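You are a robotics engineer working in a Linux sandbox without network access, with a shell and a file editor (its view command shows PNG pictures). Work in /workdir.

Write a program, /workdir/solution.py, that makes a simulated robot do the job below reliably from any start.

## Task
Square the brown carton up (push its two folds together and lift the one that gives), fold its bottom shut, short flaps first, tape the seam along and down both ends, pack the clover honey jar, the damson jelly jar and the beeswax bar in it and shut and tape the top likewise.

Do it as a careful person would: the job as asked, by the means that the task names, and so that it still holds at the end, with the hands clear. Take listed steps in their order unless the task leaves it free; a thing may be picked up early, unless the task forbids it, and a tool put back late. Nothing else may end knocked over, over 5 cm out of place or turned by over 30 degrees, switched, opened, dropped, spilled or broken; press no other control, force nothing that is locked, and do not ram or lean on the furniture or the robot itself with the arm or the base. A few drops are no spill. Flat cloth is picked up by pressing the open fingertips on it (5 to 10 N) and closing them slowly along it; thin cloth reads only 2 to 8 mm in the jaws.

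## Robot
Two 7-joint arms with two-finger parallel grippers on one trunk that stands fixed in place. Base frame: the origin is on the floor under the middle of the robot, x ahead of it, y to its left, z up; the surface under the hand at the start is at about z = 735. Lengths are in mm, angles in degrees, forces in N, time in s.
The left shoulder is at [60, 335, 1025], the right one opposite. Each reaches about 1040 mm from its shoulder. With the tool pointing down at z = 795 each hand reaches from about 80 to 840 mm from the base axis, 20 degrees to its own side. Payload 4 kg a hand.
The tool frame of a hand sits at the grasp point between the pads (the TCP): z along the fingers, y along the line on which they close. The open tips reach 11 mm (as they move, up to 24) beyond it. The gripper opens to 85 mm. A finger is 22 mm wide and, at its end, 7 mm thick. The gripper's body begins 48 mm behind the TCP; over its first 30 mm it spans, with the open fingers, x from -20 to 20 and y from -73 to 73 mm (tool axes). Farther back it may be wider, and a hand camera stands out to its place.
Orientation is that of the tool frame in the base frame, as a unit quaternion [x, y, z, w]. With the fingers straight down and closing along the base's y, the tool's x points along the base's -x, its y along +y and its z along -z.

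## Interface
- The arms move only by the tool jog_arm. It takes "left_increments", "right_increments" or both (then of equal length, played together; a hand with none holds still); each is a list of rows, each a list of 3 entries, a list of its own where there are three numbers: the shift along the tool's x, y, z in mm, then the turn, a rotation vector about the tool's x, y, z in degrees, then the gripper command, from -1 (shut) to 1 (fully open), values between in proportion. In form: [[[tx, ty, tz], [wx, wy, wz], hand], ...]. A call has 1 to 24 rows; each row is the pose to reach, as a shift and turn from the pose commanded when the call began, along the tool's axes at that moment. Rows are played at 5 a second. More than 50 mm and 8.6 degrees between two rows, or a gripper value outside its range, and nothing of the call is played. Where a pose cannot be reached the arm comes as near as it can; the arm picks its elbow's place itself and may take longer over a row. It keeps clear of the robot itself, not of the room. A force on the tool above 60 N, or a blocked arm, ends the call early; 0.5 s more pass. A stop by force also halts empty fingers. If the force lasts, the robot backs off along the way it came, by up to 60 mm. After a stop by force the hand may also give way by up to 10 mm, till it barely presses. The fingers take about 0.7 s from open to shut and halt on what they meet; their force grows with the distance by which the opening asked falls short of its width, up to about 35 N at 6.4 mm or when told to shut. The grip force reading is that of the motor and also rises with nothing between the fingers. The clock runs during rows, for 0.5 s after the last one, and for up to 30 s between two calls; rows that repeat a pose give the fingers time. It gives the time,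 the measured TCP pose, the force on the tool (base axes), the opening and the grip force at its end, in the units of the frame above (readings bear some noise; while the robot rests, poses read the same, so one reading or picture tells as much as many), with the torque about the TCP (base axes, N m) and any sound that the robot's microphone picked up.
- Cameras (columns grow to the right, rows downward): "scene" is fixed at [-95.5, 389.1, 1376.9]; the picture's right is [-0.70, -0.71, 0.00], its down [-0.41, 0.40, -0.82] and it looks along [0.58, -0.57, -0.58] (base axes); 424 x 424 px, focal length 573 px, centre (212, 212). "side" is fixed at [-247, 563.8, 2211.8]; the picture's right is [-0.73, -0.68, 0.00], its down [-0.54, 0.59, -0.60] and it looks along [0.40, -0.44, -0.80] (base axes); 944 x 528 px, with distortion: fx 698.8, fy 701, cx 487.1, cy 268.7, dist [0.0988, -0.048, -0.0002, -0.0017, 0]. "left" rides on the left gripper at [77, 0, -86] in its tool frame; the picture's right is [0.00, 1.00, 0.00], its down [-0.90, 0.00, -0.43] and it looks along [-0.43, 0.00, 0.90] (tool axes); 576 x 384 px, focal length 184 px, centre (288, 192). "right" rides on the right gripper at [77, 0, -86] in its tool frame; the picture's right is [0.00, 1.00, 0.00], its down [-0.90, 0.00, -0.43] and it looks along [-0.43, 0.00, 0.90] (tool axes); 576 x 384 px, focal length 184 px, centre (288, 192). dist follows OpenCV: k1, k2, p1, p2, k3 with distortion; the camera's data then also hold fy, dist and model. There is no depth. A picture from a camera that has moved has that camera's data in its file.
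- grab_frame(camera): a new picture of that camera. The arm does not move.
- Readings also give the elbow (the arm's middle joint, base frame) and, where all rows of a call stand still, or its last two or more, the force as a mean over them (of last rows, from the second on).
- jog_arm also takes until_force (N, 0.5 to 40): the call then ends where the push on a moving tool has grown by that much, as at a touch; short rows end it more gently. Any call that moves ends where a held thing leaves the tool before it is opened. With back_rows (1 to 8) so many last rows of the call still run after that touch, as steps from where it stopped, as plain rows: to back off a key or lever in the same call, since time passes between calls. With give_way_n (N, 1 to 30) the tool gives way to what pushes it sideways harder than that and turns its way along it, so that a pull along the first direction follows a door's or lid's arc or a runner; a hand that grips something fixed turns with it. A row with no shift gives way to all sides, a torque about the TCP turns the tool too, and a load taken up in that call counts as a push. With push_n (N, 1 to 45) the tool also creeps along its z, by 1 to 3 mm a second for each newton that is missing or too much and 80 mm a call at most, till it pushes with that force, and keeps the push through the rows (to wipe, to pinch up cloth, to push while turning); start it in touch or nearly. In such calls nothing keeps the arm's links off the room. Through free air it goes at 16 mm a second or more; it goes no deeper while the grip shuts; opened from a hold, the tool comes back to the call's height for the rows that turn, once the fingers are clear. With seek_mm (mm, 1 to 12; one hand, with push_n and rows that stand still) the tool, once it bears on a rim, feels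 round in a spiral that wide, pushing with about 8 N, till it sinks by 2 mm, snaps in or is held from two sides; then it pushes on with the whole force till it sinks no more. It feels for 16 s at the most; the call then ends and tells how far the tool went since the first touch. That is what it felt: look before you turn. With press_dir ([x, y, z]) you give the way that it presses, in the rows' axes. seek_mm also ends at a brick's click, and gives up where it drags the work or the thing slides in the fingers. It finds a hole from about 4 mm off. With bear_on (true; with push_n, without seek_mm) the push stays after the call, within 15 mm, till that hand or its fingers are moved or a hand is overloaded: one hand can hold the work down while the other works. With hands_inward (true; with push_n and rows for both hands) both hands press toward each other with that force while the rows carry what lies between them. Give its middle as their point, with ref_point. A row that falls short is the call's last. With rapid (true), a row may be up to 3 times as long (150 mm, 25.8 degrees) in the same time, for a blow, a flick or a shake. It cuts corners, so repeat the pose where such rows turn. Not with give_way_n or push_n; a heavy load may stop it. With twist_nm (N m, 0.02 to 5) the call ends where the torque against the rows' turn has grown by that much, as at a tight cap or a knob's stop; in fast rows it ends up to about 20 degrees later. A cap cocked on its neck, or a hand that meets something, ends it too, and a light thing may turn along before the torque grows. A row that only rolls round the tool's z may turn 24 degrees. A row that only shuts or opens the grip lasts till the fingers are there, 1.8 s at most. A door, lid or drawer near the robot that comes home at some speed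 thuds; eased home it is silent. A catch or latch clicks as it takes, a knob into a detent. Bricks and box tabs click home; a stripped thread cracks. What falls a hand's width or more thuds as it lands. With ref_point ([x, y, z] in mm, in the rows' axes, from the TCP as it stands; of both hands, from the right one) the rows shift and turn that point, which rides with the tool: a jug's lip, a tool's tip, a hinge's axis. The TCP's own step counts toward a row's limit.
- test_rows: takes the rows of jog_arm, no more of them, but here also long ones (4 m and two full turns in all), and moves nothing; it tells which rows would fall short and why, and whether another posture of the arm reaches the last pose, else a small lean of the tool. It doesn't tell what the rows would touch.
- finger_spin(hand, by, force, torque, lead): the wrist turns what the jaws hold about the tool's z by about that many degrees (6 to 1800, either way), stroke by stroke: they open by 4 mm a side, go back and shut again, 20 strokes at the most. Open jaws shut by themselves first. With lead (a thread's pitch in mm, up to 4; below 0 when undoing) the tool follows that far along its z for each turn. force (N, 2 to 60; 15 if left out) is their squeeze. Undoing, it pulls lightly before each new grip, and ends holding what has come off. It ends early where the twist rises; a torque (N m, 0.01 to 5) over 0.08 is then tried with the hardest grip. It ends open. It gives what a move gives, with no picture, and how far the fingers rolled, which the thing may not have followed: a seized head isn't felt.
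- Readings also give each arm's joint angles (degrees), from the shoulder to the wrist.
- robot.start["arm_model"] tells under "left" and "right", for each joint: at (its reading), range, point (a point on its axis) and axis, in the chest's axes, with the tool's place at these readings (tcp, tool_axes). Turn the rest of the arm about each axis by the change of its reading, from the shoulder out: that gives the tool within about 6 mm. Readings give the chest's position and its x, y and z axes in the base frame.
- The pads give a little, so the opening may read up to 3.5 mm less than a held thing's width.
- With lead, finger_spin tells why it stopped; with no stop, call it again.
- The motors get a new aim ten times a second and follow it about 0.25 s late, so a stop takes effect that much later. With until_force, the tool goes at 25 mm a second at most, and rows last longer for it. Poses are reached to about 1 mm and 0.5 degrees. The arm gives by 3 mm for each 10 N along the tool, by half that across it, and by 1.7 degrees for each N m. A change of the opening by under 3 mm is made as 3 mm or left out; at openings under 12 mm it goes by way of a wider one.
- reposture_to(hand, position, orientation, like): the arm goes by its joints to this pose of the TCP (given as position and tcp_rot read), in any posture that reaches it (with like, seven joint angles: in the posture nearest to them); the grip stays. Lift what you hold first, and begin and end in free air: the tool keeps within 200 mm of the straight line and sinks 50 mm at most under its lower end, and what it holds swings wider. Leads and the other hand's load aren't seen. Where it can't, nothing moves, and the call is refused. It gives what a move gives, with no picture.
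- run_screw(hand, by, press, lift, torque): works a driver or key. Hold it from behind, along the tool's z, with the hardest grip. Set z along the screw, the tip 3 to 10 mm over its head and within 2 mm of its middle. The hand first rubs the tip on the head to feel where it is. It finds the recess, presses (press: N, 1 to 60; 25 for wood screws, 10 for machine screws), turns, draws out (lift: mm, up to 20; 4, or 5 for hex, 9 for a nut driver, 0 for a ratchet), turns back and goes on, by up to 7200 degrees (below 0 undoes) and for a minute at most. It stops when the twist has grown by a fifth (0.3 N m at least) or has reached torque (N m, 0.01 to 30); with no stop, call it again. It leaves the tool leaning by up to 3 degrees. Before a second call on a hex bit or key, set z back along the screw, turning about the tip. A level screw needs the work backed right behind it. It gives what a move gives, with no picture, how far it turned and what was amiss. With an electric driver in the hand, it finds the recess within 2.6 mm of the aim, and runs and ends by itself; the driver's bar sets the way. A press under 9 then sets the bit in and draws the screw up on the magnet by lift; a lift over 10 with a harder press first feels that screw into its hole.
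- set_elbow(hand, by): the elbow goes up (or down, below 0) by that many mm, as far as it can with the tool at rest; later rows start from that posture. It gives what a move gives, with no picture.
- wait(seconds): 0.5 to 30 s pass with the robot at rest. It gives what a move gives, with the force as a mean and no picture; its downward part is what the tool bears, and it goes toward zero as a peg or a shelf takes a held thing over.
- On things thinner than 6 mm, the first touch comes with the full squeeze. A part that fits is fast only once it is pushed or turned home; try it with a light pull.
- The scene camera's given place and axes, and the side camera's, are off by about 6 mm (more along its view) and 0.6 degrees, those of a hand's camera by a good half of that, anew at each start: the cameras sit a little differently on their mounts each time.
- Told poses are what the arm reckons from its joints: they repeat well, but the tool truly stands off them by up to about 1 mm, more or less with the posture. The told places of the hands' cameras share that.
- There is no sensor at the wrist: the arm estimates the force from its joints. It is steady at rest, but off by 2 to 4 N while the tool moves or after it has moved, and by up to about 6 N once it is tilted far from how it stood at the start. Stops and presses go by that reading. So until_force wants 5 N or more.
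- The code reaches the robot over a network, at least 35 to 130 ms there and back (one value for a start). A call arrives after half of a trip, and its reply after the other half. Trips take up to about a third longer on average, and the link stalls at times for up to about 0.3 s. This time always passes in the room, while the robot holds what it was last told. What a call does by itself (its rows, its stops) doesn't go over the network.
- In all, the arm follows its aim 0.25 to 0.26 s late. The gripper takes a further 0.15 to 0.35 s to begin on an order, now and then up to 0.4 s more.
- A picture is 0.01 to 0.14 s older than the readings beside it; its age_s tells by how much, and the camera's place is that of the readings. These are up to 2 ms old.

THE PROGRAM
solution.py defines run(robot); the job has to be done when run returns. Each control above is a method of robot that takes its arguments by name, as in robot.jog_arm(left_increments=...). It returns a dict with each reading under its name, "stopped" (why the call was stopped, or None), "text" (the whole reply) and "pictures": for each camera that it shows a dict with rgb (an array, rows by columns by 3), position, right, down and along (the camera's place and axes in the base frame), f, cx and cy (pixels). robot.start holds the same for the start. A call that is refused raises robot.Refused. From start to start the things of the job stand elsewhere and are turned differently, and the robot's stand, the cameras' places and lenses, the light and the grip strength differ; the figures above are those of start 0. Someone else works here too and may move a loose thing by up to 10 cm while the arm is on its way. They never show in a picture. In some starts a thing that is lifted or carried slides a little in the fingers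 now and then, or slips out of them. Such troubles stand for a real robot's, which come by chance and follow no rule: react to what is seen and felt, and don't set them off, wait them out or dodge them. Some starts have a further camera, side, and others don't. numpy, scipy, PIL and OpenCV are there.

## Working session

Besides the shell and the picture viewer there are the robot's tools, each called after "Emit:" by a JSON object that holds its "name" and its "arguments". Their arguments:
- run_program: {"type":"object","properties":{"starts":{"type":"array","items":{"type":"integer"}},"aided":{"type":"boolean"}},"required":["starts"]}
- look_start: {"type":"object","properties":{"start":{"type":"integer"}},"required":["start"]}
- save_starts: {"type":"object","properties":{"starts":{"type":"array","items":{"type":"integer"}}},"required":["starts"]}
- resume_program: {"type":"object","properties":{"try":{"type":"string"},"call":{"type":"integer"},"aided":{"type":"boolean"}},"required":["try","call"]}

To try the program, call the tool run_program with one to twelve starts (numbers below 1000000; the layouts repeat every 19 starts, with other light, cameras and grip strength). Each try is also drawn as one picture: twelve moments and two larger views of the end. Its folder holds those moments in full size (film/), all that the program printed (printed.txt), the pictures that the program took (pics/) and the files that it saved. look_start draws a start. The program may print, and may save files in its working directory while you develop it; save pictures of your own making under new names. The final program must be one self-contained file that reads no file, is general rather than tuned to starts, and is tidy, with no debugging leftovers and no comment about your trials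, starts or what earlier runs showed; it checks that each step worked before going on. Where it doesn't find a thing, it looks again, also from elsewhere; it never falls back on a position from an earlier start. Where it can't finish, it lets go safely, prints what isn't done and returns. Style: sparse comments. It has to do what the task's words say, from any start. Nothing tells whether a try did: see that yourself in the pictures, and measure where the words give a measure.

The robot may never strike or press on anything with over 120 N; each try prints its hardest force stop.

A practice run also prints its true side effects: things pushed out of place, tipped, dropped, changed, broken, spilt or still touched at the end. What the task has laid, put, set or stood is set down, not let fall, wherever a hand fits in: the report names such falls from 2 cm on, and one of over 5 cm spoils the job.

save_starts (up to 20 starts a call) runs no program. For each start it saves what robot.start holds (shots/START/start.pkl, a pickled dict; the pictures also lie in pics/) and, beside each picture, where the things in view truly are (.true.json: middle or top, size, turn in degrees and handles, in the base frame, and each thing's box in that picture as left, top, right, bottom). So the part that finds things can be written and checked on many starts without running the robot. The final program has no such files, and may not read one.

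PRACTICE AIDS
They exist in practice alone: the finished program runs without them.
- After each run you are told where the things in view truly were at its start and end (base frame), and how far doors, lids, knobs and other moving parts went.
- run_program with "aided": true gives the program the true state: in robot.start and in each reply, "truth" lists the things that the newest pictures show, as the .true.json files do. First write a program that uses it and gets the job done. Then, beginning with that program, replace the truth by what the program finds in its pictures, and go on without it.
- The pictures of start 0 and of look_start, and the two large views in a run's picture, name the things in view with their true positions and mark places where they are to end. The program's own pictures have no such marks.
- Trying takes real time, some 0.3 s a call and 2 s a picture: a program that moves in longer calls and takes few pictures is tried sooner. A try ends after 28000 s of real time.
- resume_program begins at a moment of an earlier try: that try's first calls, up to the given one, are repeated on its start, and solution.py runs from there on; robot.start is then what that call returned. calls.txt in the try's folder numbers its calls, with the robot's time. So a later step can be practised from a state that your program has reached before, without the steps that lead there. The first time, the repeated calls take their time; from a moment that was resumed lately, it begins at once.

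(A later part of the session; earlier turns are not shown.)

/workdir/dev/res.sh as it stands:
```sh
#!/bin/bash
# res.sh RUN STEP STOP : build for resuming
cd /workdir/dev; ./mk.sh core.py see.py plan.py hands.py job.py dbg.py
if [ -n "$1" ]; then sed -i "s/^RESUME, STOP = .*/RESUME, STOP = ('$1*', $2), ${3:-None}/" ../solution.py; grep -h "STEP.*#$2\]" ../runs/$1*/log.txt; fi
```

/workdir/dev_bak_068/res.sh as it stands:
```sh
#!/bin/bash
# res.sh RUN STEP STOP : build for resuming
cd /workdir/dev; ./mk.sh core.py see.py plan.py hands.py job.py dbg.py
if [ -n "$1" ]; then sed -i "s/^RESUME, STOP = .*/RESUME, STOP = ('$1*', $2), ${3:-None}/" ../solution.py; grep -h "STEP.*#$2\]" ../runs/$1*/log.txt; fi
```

```bash
cd /workdir/dev; cat job.py
```

```text
PARKED = {LEFT: Pose((470, 130, 1065), tool(90), 85.), RIGHT: Pose((470, -470, 1065), tool(-90), 85.)}
POSTURE = {LEFT: (9, 22, -26, 77, 9, 83, 56), RIGHT: (-55, 26, -57, 81, 22, 84, 88)}
FLOOR = 2 * CARD
HAND = {FLAT: RIGHT, GUN: RIGHT, FALLEN: LEFT, **dict.fromkeys(GOODS, LEFT)}
TRIES = 5


class Job:
    def __init__(self, robot):
        self.robot, self.hands = robot, Hands(robot)
        self.mounts = {h: np.zeros(6) for h in HANDS}
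        self.bench = self.box = self.overhead = self.gun_home = self.held = None

    def view(self, h):
        self.hands.wait(.5)
        return View(self.robot.grab_frame(camera=h)['pictures'][h], self.mounts[h], self.hands.gap(h))

    def park(self):
        """Brings the empty hands up and apart, and unwinds an arm that has come into an odd posture."""
        hands = self.hands
        hands.rise(SAFE)
        hands.attempt({h: [PARKED[h]] for h in HANDS}, step=45.)
        for h in HANDS:
            off = abs(hands.joints(h) - POSTURE[h]).max()
            if off > 55:
                hands.dbg('odd', False, [h])
                hands.attempt({h: [Pose(PARKED[h].p + Z * 45)]})
            if off > 20 or h in hands.guessed:
                hands.reposture(h, PARKED[h].shifted(Z * 45 * (off > 55)), POSTURE[h])
        if any(norm(hands.aim[h].p - PARKED[h].p) > 1 for h in HANDS):
            hands.move({h: [PARKED[h]] for h in HANDS})
        hands.dbg('parked')

    def sweep(self, shift=0.):
        """Views of the whole table from both hands."""
        self.park()
        views = {h: [] for h in HANDS}
        for x, turn in ((390, 5), (470, 90), (523, 180)):
            self.hands.both(lambda h: Pose((x + shift, SIDE[h] * (255 + shift) - 125, 1065), tool(SIDE[h] * turn)), ())
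            for h in HANDS:
                views[h].append(self.view(h))
        return views

    @staticmethod
    def find_anywhere(views, name):
        h, y = {FLAT: (None, -130), GUN: (RIGHT, -500)}.get(name, (LEFT, 130))
        everything = views[LEFT] + views[RIGHT]
        return find_loose(views.get(h, everything), name, Frame(470, y), 360) or find_loose(everything, name, Frame(470, -150), 620)

    def survey(self, attempt):
        """Finds everything, and on these things how the two cameras sit on their mounts."""
        views = self.sweep(40. * (0, 1, -1)[attempt % 3])
        everything, mounts = views[LEFT] + views[RIGHT], list(self.mounts.values())
        for mount in mounts:
            mount[:] = 0
        sheet, = search(everything, SHEET, Frame(460, -130), 340, cell=5.)
        flat, = fit(everything, [(SHAPES[FLAT], slot_to_left(everything, sheet))], (9, 5, 3), mounts)
        things = {FLAT: flat if flat.fits > .7 else None, **{name: self.find_anywhere(views, name) for name in (GUN, *GOODS)}}
        missing = [name for name, frame in things.items() if frame is None]
        if missing:
            raise Trouble('not found: ' + ', '.join(missing))
        frames = fit(everything, [(SHAPES[name], frame) for name, frame in things.items()], (3, 2), mounts)
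        self.bench = Bench(everything, dict(zip(things, frames)))
        self.park()

    def look(self, h, frame, height, turn):
        """A view with the hand's camera over a place, or as near to that as the arm likes."""
        R = tool(turn)
        pose = Pose(frame(0, 0, height) - 54 * R[:, 0], R, 85.)
        for _ in range(15):
            if strain(h, pose):
                pose = pose.shifted(.1 * ((380, SIDE[h] * 300, height) - pose.p))
        self.hands.rise(SAFE, [h])
        self.hands.go(h, pose, step=45.)
        return self.view(h)

    def goods(self):
        """What is still to be packed, from left to right."""
        things = self.bench.things
        return sorted(set(GOODS) & set(things), key=lambda name: -things[name].y)

    def follow_goods(self, view, but=None):
        things = self.bench.things
        for name in self.goods():
            if name != but:
                things[name] = find_loose([view], name, things[name], 120) or things[name]

    def locate(self, name, turn=None):
        """Looks where a loose thing lies now: from above its last place, else all over the table."""
        things = self.bench.things
        h = HAND[name]
        for _ in range(4):
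            last = things[name]
            facing = turn if h == LEFT else wrap(last.yaw, 180) - 180
            middle = Frame(*last(-20, 0)[:2]) if name == GUN else last
            view = self.look(h, middle, SAFE + 40 * (name == FLAT), facing)
            if h == LEFT:
                self.follow_goods(view, name)
            found = find_loose([view], name, last, 130) or self.search_table(name)
            if found is None:
                break
            things[name] = found
            if found.distance(last) < 30:
                return found
        raise Trouble(f'the {name} was not found')

    def search_table(self, name):
        """Looks all over the table for a thing; a jar or the gun that has fallen over is set right."""
        views = self.sweep()
        found = self.find_anywhere(views, name)
        fallen = self.find_anywhere(views, FALLEN) if name in JARS else None
        if name == GUN and found is None:
            fallen = find_gun_on_edge(views[RIGHT], Frame(500, -520), 280)
        self.hands.dbg(f'fallen {fallen and (fallen.x, fallen.y, fallen.yaw, fallen.fits)}', False, [])
        if fallen is None or found and (found.fits > fallen.fits or found.distance(fallen) > 40):
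            return found
        self.park()
        if name == GUN:
            self.hands.lay_gun_flat(fallen, Frame(self.bench.work.x + 70, -550, -30))
        else:
            self.stand_jar_up(name, fallen)
        return self.find_anywhere(self.sweep(), name)

    def stand_jar_up(self, name, jar):
        """Lays a fallen jar down where there is room, grips it anew and swings it upright."""
        hands, bench = self.hands, self.bench
        del bench.things[name]
        bench.things[FALLEN] = jar
        try:
            jar, pose = self.take(FALLEN, lambda jar: bench.grasp(FALLEN, jar, (0, 20, -20))[0])
            goal = bench.jar_stand()
            laid = Pose(goal(0, 0, pose.p[2]), goal.R @ jar.R.T @ pose.R)
            hands.go(LEFT, Pose(pose.p + Z * 85), laid.shifted(Z * 85), laid.shifted(Z * 20), step=14, turn=6)
            bench.things[FALLEN] = goal
            self.set_down(laid, 85.)
            jar, pose = self.take(FALLEN, lambda jar: jar_swing(jar)[0])
            stood = jar_swing(jar)[1]
            hands.go(LEFT, Pose(pose.p + Z * 35), Pose(stood.p + Z * 20, stood.R), step=8, turn=5)
            self.set_down(stood, 85.)
            hands.dbg('stood', True, [LEFT])
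        finally:
            bench.things[name] = bench.things.pop(FALLEN)

    def see_carton(self, shape):
        """Looks at the standing carton from above; None if it does not have that shape."""
        height = max(shape.top + 170, SAFE)
        for above in (0, 70, 0):
            last = self.box
            self.overhead = self.look(RIGHT, last, height + above, last.yaw - 180)
            box = find([self.overhead], CARTON, shape, last, 130, last.yaw + np.arange(-48, 49, 3))
            if box:
                self.box = self.bench.things[CARTON] = box
                if box.distance(last) < 35 and box.seen > .8:
                    return box if box.fits > .6 else None
        return None

    def carton_at_work(self, shape, height, goal=None):
        """The stiff carton's place, after bringing it to where there is room to work on it."""
        goal = goal or self.bench.work
        for _ in range(3):
            box = self.see_carton(shape)
            if box is None:
                raise Trouble('the carton does not stand as it should')
            box = Frame(box.x, box.y, box.yaw)
            if abs(box.x - goal.x) < 15 and abs(box.y - goal.y) < 20 and abs(box.yaw - goal.yaw) < 6:
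                return box
            self.hands.slide(box, goal, height)
            self.box = goal
            self.park()
        raise Trouble('the carton does not stay at the work place')

    def take(self, name, choose):
        """Grips a loose thing in the pose chosen for its place, looking once more on the way down."""
        hands, things = self.hands, self.bench.things
        h = HAND[name]
        for _ in range(4):
            frame = self.locate(name, swing_and_turn(choose(things[name]).R, SIDE[h])[1])
            pose = choose(frame)
            if clearance(hand_balls(pose), self.bench.loose(name)) < -3:
                raise Trouble(f'there is no room to grip the {name}')
            high = Pose(pose.p + Z * 200, pose.R, 85.)
            hands.go(h, high.at_height(max(high.p[2], SAFE - 40)), high.shifted(-Z * 100))
            again, = fit([self.view(h)], [(SHAPES[name], frame)])
            hands.dbg(f'again {name} {again.distance(frame):.1f} {again.fits:.2f} {again.seen:.2f}', False, [h])
            if again.fits < .4 or again.distance(frame) > 5:
                continue
            hands.go(h, pose.shifted(Z * 70), step=15)
            if hands.touch(h, -Z * 70, 10):
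                continue
            hands.grip({h: 0. if name == GUN else WIDTHS[name][0] - 6})
            hands.dbg('gripped', False, [h])
            if self.holds(name):
                self.held = name, pose
                return frame, pose
            hands.grip({h: pose.gap})
        raise Trouble(f'the {name} could not be gripped')

    def holds(self, name):
        return any(-4.5 < self.hands.gap(HAND[name]) - width < 3 for width in WIDTHS[name])

    def set_down(self, pose, gap):
        """Lowers what a hand holds until it stands, lets go and lifts the fingers off it."""
        hands, h = self.hands, HAND[self.held[0]]
        hands.touch(h, Z * (pose.p[2] - 1 - hands.aim[h].p[2]), 8)
        hands.dbg('set', False, [h])
        hands.move({h: [Pose(gap=gap)] * 6}, letting_go=True)
        self.held = None
        hands.shift(h, Z * 50, step=15, letting_go=True)

    def put_back(self):
        name, pose = self.held
        hands, h = self.hands, HAND[name]
        hands.rise(SAFE - 20, [h], step=20)
        hands.go(h, Pose(pose.p, pose.R).at_height(SAFE - 20), Pose(pose.p + Z * 30), step=25, turn=6)
        self.set_down(pose, pose.gap)

    def carry(self, goal, lift):
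        """Carries what a hand holds low over the table to a goal and sets it down."""
        name, pose = self.held
        hands, h, start = self.hands, HAND[name], self.bench.things[name]

        def at(k, z):
            frame = start.toward(goal, k)
            return Pose(frame.place(start.local(pose.p)) + Z * z, frame.R @ start.R.T @ pose.R)
        hands.go(h, at(0, lift), step=8)
        hands.go(h, at(.5, lift), at(1, lift), step=14, turn=4)
        self.bench.things[name] = goal
        self.set_down(at(1, 0), pose.gap)

    def move_gun(self, goal, arrived):
        """Slides the gun to a goal, unless it has arrived where it should be."""
        for attempt in range(5):
            if arrived(self.locate(GUN)):
                return
            if attempt < 4:
                gun, _ = self.take(GUN, lambda gun: gun_grip(gun, 0, 180 * (-110 < wrap(gun.yaw) < 150)))
                self.gun_home = self.gun_home or gun
                self.carry(Frame(goal.x, goal.y, gun.yaw + np.clip(wrap(goal.yaw - gun.yaw), -80, 80)), 4)
                self.park()
        raise Trouble('the tape gun does not stay where it is laid')

    def ready_gun(self, attempt=0):
        def handy(gun):
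            return gun.y < -605 and gun.x < 570 and -5 < gun.yaw < 32 and strain(RIGHT, gun_grip(gun, GUN_LEAN)) < 8
        self.move_gun(self.bench.gun_stand(), handy)

    def make_room(self):
        """Moves goods aside that lie on the work place or too cramped to be packed."""
        bench = self.bench
        self.follow_goods(self.view(LEFT))
        for name in self.goods():
            if bench.in_the_way(name, bench.things[name]) or bench.grasp(name, bench.things[name])[1] < 6:
                self.park()
                _, pose = self.take(name, lambda frame: bench.grasp(name, frame, (0, 20, 35, -20))[0])
                self.carry(*bench.aside(name, pose))
                if bench.in_the_way(name, self.locate(name, 90)):
                    raise Trouble(f'the {name} is still in the way')
                self.park()

    def stand_up(self, attempt):
        """Slides the flat carton to the work place, opens it and stands it on its top flaps."""
        hands, bench = self.hands, self.bench
        if not (self.box and self.see_carton(TUBE)):
            tube = hands.open_tube(self.flat_at_work())
            hands.clasp_tube(tube)
            self.box = Frame(bench.work.x, bench.work.y, 3)
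            hands.roll_over(tube, ON_SIDE + 6, self.box, ON_FLAPS, 81., 58., 8.)
            hands.leave_ends(self.box, ON_FLAPS)
            self.park()
            if not self.see_carton(TUBE):
                raise Trouble('the carton does not stand')
        del bench.things[FLAT]

    def flat_at_work(self):
        bench = self.bench
        goal = Frame(bench.work.x, bench.work.y - HALF_WIDTH)
        for _ in range(7):
            flat = self.locate(FLAT)
            flat = Frame(flat.x, flat.y, wrap(flat.yaw), 0, *flat.folds)
            if abs(flat.x - goal.x) < 10 and abs(flat.y - goal.y) < 20 and abs(flat.yaw) < 4 and flat.folds[0] < 13:
                return flat
            step = goal if abs(flat.yaw) < 80 else goal.turned(flat.yaw - 70 * np.sign(flat.yaw))
            self.hands.drag_flat([flat] + bench.flat_way(flat, step))
            bench.things[FLAT] = step
            self.park()
        raise Trouble('the flat carton does not slide to the work place')

    def square_up(self, attempt):
        work = self.bench.work
        for _ in range(4):
            tube = self.see_carton(TUBE)
            if tube is None:
                raise Trouble('the carton does not stand')
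            if abs(tube.skew) < 5 and tube.distance(work) < 15 and abs(tube.yaw - work.yaw) < 6:
                return
            self.hands.square(tube, work, 45. if tube.skew < -3 else 0.)
            self.box = work
            self.park()
        raise Trouble('the corners do not stay square')

    def fold_bottom(self, attempt):
        if attempt == 0 or not self.folded(BOTTOM_UP):
            if attempt:
                self.square_up(attempt)
            self.hands.fold_bottom(Frame(self.box.x, self.box.y, self.box.yaw + self.box.skew / 3))
            self.park()
            if not self.folded(BOTTOM_UP):
                raise Trouble('the flaps do not stay folded')

    def folded(self, shape, angle=42.):
        box = self.see_carton(shape)
        return box is not None and min(box.folds) > angle

    def seal(self, shape, height, attempt):
        """Tapes the upper seam and lays the gun down again."""
        hands = self.hands
        self.ready_gun()
        box = self.carton_at_work(shape, height)
        if attempt and self.sealed(shape, height):
            return
        gun, pose = self.take(GUN, lambda gun: gun_grip(gun, GUN_LEAN))
        roller = (gun(*ROLLER, GUN_HEIGHT) - pose.p) @ pose.R - hands.lag(RIGHT) @ pose.R * (1, 0, 1)
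        hub = self.view(RIGHT).hub()

        def check_grip():
            slid = norm(self.view(RIGHT).hub() - hub)
            hands.dbg(f'HUB {hub} {slid:.1f}', False, [])
            if slid > 3.5:
                raise Trouble('the tape gun slid in the fingers')
        hands.tape(box, height, pose.R.T @ gun.R, roller, min(attempt, 2), check_grip)
        hands.go(RIGHT, Pose(pose.p + Z * 45, pose.R), Pose(pose.p + Z * 25), step=20, turn=7)
        self.set_down(pose, pose.gap)
        self.park()
        if not self.sealed(shape, height):
            raise Trouble('the tape is not on all the way')

    def sealed(self, shape, height):
        """Looks at both ends of the carton for tape along the seam and down the walls."""
        if not self.folded(shape, 80.):
            return False
        box, top, views, shares = self.box, height + LID, [], []
        for h in HANDS:
            views.append(self.look(h, Frame(*box(0, SIDE[h] * 240)[:2]), top + 110, box.yaw - 180 * (h == RIGHT)))
            shares.append(tape_share(views[-1:], box, [(SIDE[h] * END, top - depth) for depth in range(12, 45, 4)]))
            self.park()
        shares.append(tape_share(views, box, [(y, top) for y in range(-100, 101, 5)]))
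        self.hands.dbg(f'TAPE {shares}', False, [])
        return min(shares) > .93

    def turn_upright(self, attempt):
        work, halfway = self.bench.work, self.bench.halfway
        if attempt == 0 or self.see_carton(BOTTOM_UP) and self.seam_on_top():
            self.hands.turn_over(self.carton_at_work(BOTTOM_UP, ON_FLAPS), ON_FLAPS, halfway, ON_SIDE)
            self.box = halfway
            self.park()
        if attempt == 0 or self.see_carton(ON_ITS_SIDE):
            self.hands.turn_over(self.carton_at_work(ON_ITS_SIDE, ON_SIDE, halfway), ON_SIDE, work, UPRIGHT)
            self.box = work
            self.park()
        if not self.see_carton(OPEN_BOX) or self.seam_on_top():
            raise Trouble('the carton does not stand upright')

    def seam_on_top(self):
        """Tells the taped bottom from the open top, whose outlines are alike."""
        return tape_share([self.overhead], self.box, [(y, ON_FLAPS + LID) for y in range(-90, 91, 10)]) > .6

    def packed(self, name):
        """Whether the last view into the carton shows another colour than the floor's at a thing's place."""
        square = np.linspace(-16, 16, 17)
        place = colour_at([self.overhead], patch(self.box, square, SLOTS[name][0] + square, SHAPES[name].top + FLOOR))
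        floor = colour_at([self.overhead], patch(self.box, np.r_[-62:-44:3, 46:63:3], 2 * square, TABLE + FLOOR))
        return norm(np.diff(np.log((place + 1) / (floor + 1)))) > .17

    def pack(self, name, attempt):
        box = self.carton_at_work(OPEN_BOX, UPRIGHT)
        if attempt == 0 or not self.packed(name):
            self.park()
            self.put_in(name, box)
            self.park()
            if not (self.see_carton(OPEN_BOX) and self.packed(name)):
                raise Trouble(f'the {name} is not at its place in the carton')
        del self.bench.things[name]

    def put_in(self, name, box):
        hands = self.hands
        y, lean = SLOTS[name]
        _, pose = self.take(name, lambda frame: self.bench.grasp(name, frame)[0])
        goal = Pose(box(0, y, TABLE + FLOOR + GRIP_HEIGHT[name]), box.tool(90, lean, 90))
        high = Pose(box(0, y * .55, UPRIGHT + 200), box.tool(90, max(lean, 0), 90))
        rim = Pose(box(0, y * .7, TABLE + 160), box.tool(90, max(lean, -12), 90))
        hands.shift(LEFT, Z * 12, step=5)
        hands.rise(high.p[2], [LEFT], step=25)
        hands.go(LEFT, Pose(box(0, 260, high.p[2])), high, step=25)
        hands.go(LEFT, rim, goal.shifted(Z * 50), step=15, turn=4)
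        self.set_down(goal, WIDTHS[name][0] + 7)
        hands.go(LEFT, rim, high, step=20)

    def fold_top(self, attempt):
        if attempt == 0 or not self.folded(SHUT_BOX):
            self.hands.fold_top(self.carton_at_work(OPEN_BOX, UPRIGHT))
            self.park()
            if not self.folded(SHUT_BOX):
                raise Trouble('the flaps do not stay folded')

    def tidy(self, attempt):
        home = self.gun_home
        if home:
            self.move_gun(home, lambda gun: gun.distance(home) < 20 and abs(wrap(gun.yaw - home.yaw)) < 10)
        self.park()

    def recover(self):
        """Draws the hands back from the work, puts back what one of them holds, and parks them."""
        hands = self.hands
        if self.held and not self.holds(self.held[0]):
            self.held = None
        for h in HANDS:
            aim = hands.aim[h]
            if aim.p[2] < SAFE - 30 and not (self.held and HAND[self.held[0]] == h):
                hands.attempt({h: [Pose(gap=min(85., hands.gap(h) + 10))] * 5})
                hands.attempt({h: [hands.aim[h].shifted(-aim.R[:, 2] * 35)]}, step=10)
                hands.attempt({h: [hands.aim[h].at_height(SAFE)]}, step=20)
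        if self.held:
            hands.attempt({h: [PARKED[h]] for h in HANDS if h != HAND[self.held[0]]})
            self.put_back()
        self.park()

    def recovered(self):
        """Whether the hands got clear and empty; if not, what is held is at least set down where it is."""
        for last_resort in (False, False, True):
            try:
                if last_resort and self.held:
                    name, pose = self.held
                    self.set_down(pose, pose.gap)
                self.recover()
                return True
            except Trouble as trouble:
                self.hands.dbg('trouble', True)
                print(f'Trouble in letting go: {trouble}')
        return False

    def run(self):
        steps = [('find the things', self.survey), ('make room', self.ready_gun),
                 ('open the carton', self.stand_up), ('square it up', self.square_up),
                 ('fold the bottom', self.fold_bottom), ('tape the bottom', partial(self.seal, BOTTOM_UP, ON_FLAPS)),
                 ('turn the carton upright', self.turn_upright),
                 *[('pack the ' + name, partial(self.pack, name)) for name in GOODS],
                 ('fold the top', self.fold_top), ('tape the top', partial(self.seal, SHUT_BOX, UPRIGHT)),
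                 ('put the tape gun back', self.tidy)]
        steps = steps[FIRST(self):STOP]
        for k, (what, step) in enumerate(steps):
            self.hands.dbg('STEP ' + what, False, [], self)
            if not self.persist(what, step):
                if step != self.tidy and not self.held:
                    self.persist(*steps[-1])
                print('Not done: ' + ', '.join(what for what, _ in steps[k:-1] or steps[-1:]))
                return
        print('Done.')

    def persist(self, what, step):
        for attempt in range(TRIES):
            try:
                if self.bench and self.goods() and step != self.tidy:
                    self.make_room()
                step(attempt)
                return True
            except Trouble as trouble:
                self.hands.dbg('trouble', True)
                print(f'Trouble at "{what}": {trouble}')
            if not self.recovered():
                break
        return False


def run(robot):
    Job(robot).run()
```

```bash
cd /workdir/dev; cat core.py; cat dbg.py; ./res.sh 067_start60 7
```

```text
import math
from collections import namedtuple
from functools import partial

import cv2
import numpy as np
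from scipy.optimize import least_squares
from scipy.spatial.distance import cdist
from scipy.spatial.transform import Rotation

X, Y, Z = np.eye(3)
LEFT, RIGHT = 'left', 'right'
HANDS = (LEFT, RIGHT)
SIDE = {LEFT: 1, RIGHT: -1}
DOWN = np.diag([-1., 1., -1.])
TABLE, TABLE_BEGINS = 735., 150.
SAFE = TABLE + 305
LOST = 'left the tool'


class Trouble(Exception):
    """A step did not go as it should."""


def sin(deg):
    return math.sin(math.radians(deg))


def cos(deg):
    return math.cos(math.radians(deg))


def norm(v):
    return float(np.linalg.norm(v))


def unit(v):
    return np.asarray(v, float) / norm(v)


def wrap(deg, period=360.):
    return (deg + period / 2) % period - period / 2


def heading(deg):
    return np.array([cos(deg), sin(deg), 0.])


def bearing(v):
    return math.degrees(math.atan2(v[1], v[0]))


def rot(axis, deg):
    return Rotation.from_rotvec(unit(axis) * math.radians(deg)).as_matrix()


def angle_between(Ra, Rb):
    return math.degrees(Rotation.from_matrix(Ra.T @ Rb).magnitude())


def tool(turn, lean=0., toward=0.):
    """Fingers down, turned about the vertical, with the wrist leaning toward a bearing."""
    return rot(np.cross(Z, heading(toward)), lean) @ rot(Z, turn) @ DOWN


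def swing_and_turn(R, side):
    """Splits an orientation into lean and turn, the turn taken within the wrist's range."""
    axis = np.cross(-Z, R[:, 2])
    swing = axis / max(norm(axis), 1e-9) * math.atan2(norm(axis), -R[2, 2])
    x = Rotation.from_rotvec(-swing).apply(R[:, 0])
    return swing, side * (wrap(side * bearing(-x) - 120) + 120)


def tip_length(gap):
    return 24.3 - 54 * (1 - math.sqrt(1 - ((gap / 2 - 5) / 57.15) ** 2))


class Pose:
    """A hand's place, orientation and opening; None keeps what was."""

    def __init__(self, p=None, R=None, gap=None):
        self.p = None if p is None else np.array(p, float)
        self.R, self.gap = R, gap

    def after(self, last):
        return Pose(*(b if a is None else a for a, b in zip((self.p, self.R, self.gap), (last.p, last.R, last.gap))))

    def shifted(self, by):
        return Pose(self.p + by, self.R, self.gap)

    def at_height(self, z):
        return self.shifted(Z * (z - self.p[2]))


def tip_at(point, R, gap=0.):
    return Pose(point - R[:, 2] * tip_length(gap), R, gap)


def shoulder(h):
    return np.array([60., SIDE[h] * 335, 1025])


def strain(h, pose):
    """By how much a pose lies outside the arm's easy range, in mm and degrees; 0 inside it."""
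    reach = pose.p - 309.5 * pose.R[:, 2] - shoulder(h)
    length, out = norm(reach), unit(reach)
    along = min((length ** 2 + 421 ** 2 - 314 ** 2) / (2 * length), 421)
    elbow = out * along + unit(Z - out * out[2]) * math.sqrt(421 ** 2 - along ** 2)
    bend = math.degrees(math.acos(np.clip(unit(reach - elbow) @ pose.R[:, 2], -1, 1)))
    return max(0., 290 - length, length - 705, bend - 108)


class Frame:
    """A place and yaw on the table: x points away from the robot, y to its left, z is the height.

    A carton's frame also has a skew, which turns the x axis alone, and the angles of its long upper flaps.
    """

    def __init__(self, x, y, yaw=0., skew=0., *folds):
        self.x, self.y, self.yaw, self.skew = float(x), float(y), float(yaw), float(skew)
        self.folds = folds or (0., 0.)
        self.R = np.column_stack([heading(yaw), heading(yaw + 90), Z])
        self.axes = np.array([heading(yaw + skew), heading(yaw + 90), Z])
        self.origin = np.array([x, y, 0.])

    def __call__(self, x, y, z=0.):
        return self.place((x, y, z))

    def place(self, points):
        return self.origin + np.asarray(points) @ self.axes

    def local(self, points):
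        return (np.asarray(points) - self.origin) @ self.R

    def tool(self, turn, lean=0., toward=0.):
        return tool(turn + self.yaw, lean, toward + self.yaw)

    def turned(self, by):
        return Frame(self.x, self.y, self.yaw + by, self.skew)

    def distance(self, other):
        return norm(self.origin - other.origin)

    def toward(self, other, k):
        return Frame(self.x + (other.x - self.x) * k, self.y + (other.y - self.y) * k,
                     self.yaw + (other.yaw - self.yaw) * k)


class Arms:
    """Moves the hands to poses in the base frame and keeps the last readings."""

    def __init__(self, robot):
        self.robot = robot
        self.reading = robot.start
        self.sounds, self.guessed = [], set(HANDS)
        self.aim = {h: Pose(self.position(h), self.orientation(h), min(85., self.gap(h))) for h in HANDS}

    def position(self, h):
        return np.array(self.reading[h + '_position'], float)

    def orientation(self, h):
        return Rotation.from_quat(self.reading[h + '_tcp_rot']).as_matrix()

    def force(self, h):
        return np.array(self.reading[h + '_force'], float)

    def torque(self, h):
        return np.array(self.reading[h + '_torque'], float)

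    def gap(self, h):
        return self.reading[h + '_finger_gap']

    def joints(self, h):
        return np.array(self.reading[h + '_joint angles'], float)

    def lag(self, h):
        """How far the hand is held off its aim."""
        return self.position(h) - self.aim[h].p

    def settle(self, h):
        """After a stop the aim is the pose that was reached, which the readings tell only roughly."""
        self.aim[h] = Pose(self.position(h), self.orientation(h), self.aim[h].gap)
        self.guessed.add(h)

    def note(self, reply):
        self.reading = reply
        for line in reply['text'].split('\n'):
            if line.startswith('heard:'):
                self.sounds += [word.strip() for word in line[6:].split(',')]

    def wait(self, seconds):
        self.note(self.robot.wait(seconds=seconds))

    def reposture(self, h, pose, joints):
        """Goes to a pose by the joints, after which the aim is known exactly again."""
        try:
            self.note(self.robot.reposture_to(hand=h, position=pose.p.tolist(), like=list(joints),
                                              orientation=Rotation.from_matrix(pose.R).as_quat().tolist()))
        except self.robot.Refused:
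            return
        if self.reading['stopped']:
            self.settle(h)
        else:
            self.aim[h] = Pose(pose.p, pose.R, self.aim[h].gap)
            self.guessed.discard(h)

    def lower_elbow(self, h, height):
        self.note(self.robot.set_elbow(hand=h, by=min(-50., height - self.reading[h + '_elbow'][2])))

    def row(self, h, pose):
        aim = self.aim[h]
        turn = np.degrees(Rotation.from_matrix(aim.R.T @ pose.R).as_rotvec())
        return [(aim.R.T @ (pose.p - aim.p)).tolist(), turn.tolist(), pose.gap / 42.5 - 1]

    def play(self, tracks, **options):
        """Plays equally long lists of poses; returns why it ended early, or None."""
        count = len(next(iter(tracks.values())))
        size = math.ceil(count / math.ceil(count / 24))
        for i in range(0, count, size):
            part = {h: track[i:i + size] for h, track in tracks.items()}
            rows = {h + '_increments': [self.row(h, pose) for pose in part[h]] for h in part}
            try:
                self.note(self.robot.jog_arm(**rows, **options))
            except self.robot.Refused as refusal:
                return str(refusal)
            self.aim.update({h: part[h][-1] for h in part})
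            if self.reading['stopped']:
                for h in HANDS:
                    self.settle(h)
                return self.reading['stopped']
            for h in part:
                off = norm(self.lag(h)) + 3 * angle_between(self.aim[h].R, self.orientation(h))
                if h + ' hand out of reach' in self.reading['text'] and off > 8:
                    self.settle(h)
                    return f'the {h} hand is out of reach'
        return None

    def tracks(self, ways, step, turn):
        """Rows through the given poses, the hands keeping time with each other."""
        last = {h: self.aim[h] for h in ways}
        tracks = {h: [] for h in ways}
        for i in range(max(map(len, ways.values()))):
            goal = {h: way[min(i, len(way) - 1)].after(last[h]) for h, way in ways.items()}
            ends, count = {}, 1
            for h in ways:
                (s0, t0), (s1, t1) = ends[h] = [swing_and_turn(q.R, SIDE[h]) for q in (last[h], goal[h])]
                if angle_between(last[h].R, goal[h].R) < 45:
                    t1 = t0 + wrap(t1 - t0)
                    ends[h][1] = s1, t1
                sweep = math.degrees(norm(s1 - s0)) + abs(t1 - t0)
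                count = max(count, math.ceil(norm(goal[h].p - last[h].p) / step), math.ceil(sweep / turn))
            for h in ways:
                (s0, t0), (s1, t1) = ends[h]
                for k in np.arange(1, count + 1) / count:
                    R = Rotation.from_rotvec(s0 + (s1 - s0) * k).as_matrix() @ tool(t0 + (t1 - t0) * k)
                    tracks[h].append(Pose(last[h].p + (goal[h].p - last[h].p) * k, R, goal[h].gap))
            last = goal
        return tracks

    def attempt(self, ways, step=35., turn=8., **options):
        return self.play(self.tracks(ways, step, turn), **options)

    def move(self, ways, letting_go=False, **options):
        stopped = self.attempt(ways, **options)
        for _ in range(2 * letting_go):
            if stopped and LOST in stopped:
                stopped = self.attempt({h: way[-1:] for h, way in ways.items()}, **options)
        if stopped:
            raise Trouble(stopped)

    def go(self, h, *way, **options):
        self.move({h: way}, **options)

    def both(self, pose, *args, **options):
        """Both hands go through pose(hand, *a) for each a."""
        self.move({h: [pose(h, *a) for a in args] for h in HANDS}, **options)

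    def shift(self, h, by, **options):
        self.go(h, self.aim[h].shifted(by), **options)

    def rise(self, height, hands=HANDS, **options):
        ways = {h: [self.aim[h].at_height(height)] for h in hands if self.aim[h].p[2] < height - 1}
        if ways:
            self.move(ways, **options)

    def touch(self, h, by, force=6.):
        """Moves on until the hand meets something; tells whether it did."""
        return bool(self.attempt({h: [self.aim[h].shifted(by)]}, step=3., until_force=force))

    def grip(self, gaps):
        self.move({h: [Pose(gap=gap)] * 6 for h, gap in gaps.items()})


import glob, pickle, sys, traceback, time
np.set_printoptions(precision=1, suppress=True, linewidth=200)
LOG = open('log.txt', 'w'); COUNT = [0]; LAST = {}
def log(*a): print(*a, file=LOG, flush=True)


def truth(reply):
    return {x['name']: x for x in reply.get('truth') or []}


def state(T):
    out = [''.join(w[0] for w in k.split()[2:]) + f"={t['now']:.0f}" for k, t in sorted(T.items()) if 'now' in t and not k.endswith(('back wall', 'right wall'))]
    if 'brown carton left wall' in T and 'brown carton right wall' in T:
        l, r = (np.array(T[f'brown carton {k} wall']['centre']) for k in ('left', 'right'))
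        out += [f"| box {(l + r) / 2} {wrap(bearing(l - r) - 90, 180):.1f}"]
    out += [f"| {k.split()[0]} {t['centre']} {t.get('yaw', '')} {t.get('tilt', '')}" for k, t in T.items() if k.endswith(('jar', 'bar', 'gun', 'brown carton'))]
    return ' '.join(out).replace('.0,', ',').replace('.0]', ']').replace('.0 ', ' ')


def snap(arms, cam, name):
    r = arms.robot.grab_frame(camera=cam)
    p = r['pictures'][cam]; COUNT[0] += 1
    cv2.imwrite(f'd{COUNT[0]:03d}_{name}.png', p['rgb'][:, :, ::-1])
    if cam in HANDS:
        pickle.dump(dict(pic=p, truth=r.get('truth'), gap=arms.gap(cam), aim=(arms.position(cam), arms.orientation(cam)), mount=LAST.get('mounts', {}).get(cam)), open(f'd{COUNT[0]:03d}_{name}.pkl', 'wb'))
    if r.get('truth'): log(f'   ST{COUNT[0]}', state(truth(r)))
    return p


def F(f): return f and (f.x, f.y, f.yaw, f.skew)
def G(t): return t and Frame(*t)


def FIRST(job):
    if not RESUME: return 0
    D = pickle.load(open(glob.glob(f'/workdir/runs/{RESUME[0]}/step{RESUME[1]:02d}.pkl')[0], 'rb'))
    b = job.bench = Bench.__new__(Bench); b.__dict__.update(D['bench'])
    b.things = {k: G(v) for k, v in D['things'].items()}; b.work, b.halfway = G(D['work']), G(D['halfway'])
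    job.box, job.gun_home = G(D['box']), G(D['home'])
    for h in HANDS: job.mounts[h][:] = D['mounts'][h]
    LAST['step'] = RESUME[1]; LAST['calls'] = D['calls']; LAST['mounts'] = job.mounts
    return RESUME[1]


def dbg(a, tag, picture=False, hands=HANDS, job=None):
    if job:
        k = LAST['step'] = LAST.get('step', 0) + 1
        b = job.bench
        if b: pickle.dump(dict(bench={k: v for k, v in b.__dict__.items() if k not in ('things', 'work', 'halfway')}, things={k: F(v) for k, v in b.things.items()},
                               work=F(b.work), halfway=F(b.halfway), box=F(job.box), home=F(job.gun_home), mounts=job.mounts, calls=LAST.get('calls')), open(f'step{k - 1:02d}.pkl', 'wb'))
        tag += f' #{k - 1}'
    log(f"[{tag}] t={a.reading['clock']} n={LAST.get('calls')}", *a.sounds[getattr(a, 'told', 0):])
    a.told = len(a.sounds)
    for h in hands:
        log('  ', h[0], a.position(h), 'lag', a.lag(h), 'F', a.force(h), 'T', a.torque(h), a.gap(h), ' '.join(f'{q:.0f}' for q in a.joints(h)))
    if picture and (PICTURES or tag == 'trouble'):
        snap(a, 'scene', tag.split()[0])
    if tag == 'trouble': log(traceback.format_exc()[-900:])


def view(self, h):
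    self.hands.wait(.5)
    LAST['mounts'] = self.mounts
    return View(snap(self.hands, h, h), self.mounts[h], self.hands.gap(h))


_note = Arms.note
def note(self, reply):
    _note(self, reply)
    extra = [l[:170] for l in reply['text'].split('\n') if l and not l.startswith(('clock', 'left_', 'right_', 'chest', 'left joints', 'right joints', 'heard', 'stops so far', 'stopped in row', 'waited'))]
    if extra: log('   NOTE', extra)
    if reply['stopped'] and LOST in reply['stopped']: log('   LOST', reply['clock'], reply['stopped'][:32], sys._getframe(3).f_code.co_name, sys._getframe(4).f_code.co_name, sys._getframe(5).f_code.co_name)


_find = find
def find(views, name, *a, **k):
    f = _find(views, name, *a, **k)
    log('   find', name, f and f'{f.x:.1f} {f.y:.1f} {f.yaw:.1f} sk {f.skew:.1f} fits {f.fits:.2f} seen {f.seen:.2f}' + (f' folds {np.array(f.folds)}' if f.folds[0] > 1 else ''))
    return f


_Bench = Bench.__init__
def bench(self, *a):
    _Bench(self, *a); log('BENCH', self.edge, self.work.x, {k[:4]: (round(f.x), round(f.y), round(f.yaw)) for k, f in self.things.items()}, LAST['mounts'])


class Counting:
    def __init__(self, robot): self.__dict__['r'] = robot
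    def __getattr__(self, k):
        v = getattr(self.r, k)
        if k in ('jog_arm', 'wait', 'grab_frame', 'reposture_to', 'test_rows', 'set_elbow'): LAST['calls'] = LAST.get('calls', 0) + 1
        return v


PICTURES = False
RESUME, STOP = None, None
Arms.note, Arms.dbg, Job.view, Bench.__init__ = note, dbg, view, bench
_run = run
def run(robot):
    t = time.time(); _run(Counting(robot)); print('real', round(time.time() - t))
[STEP pack the clover honey jar #7] t=559.7 n=271
```

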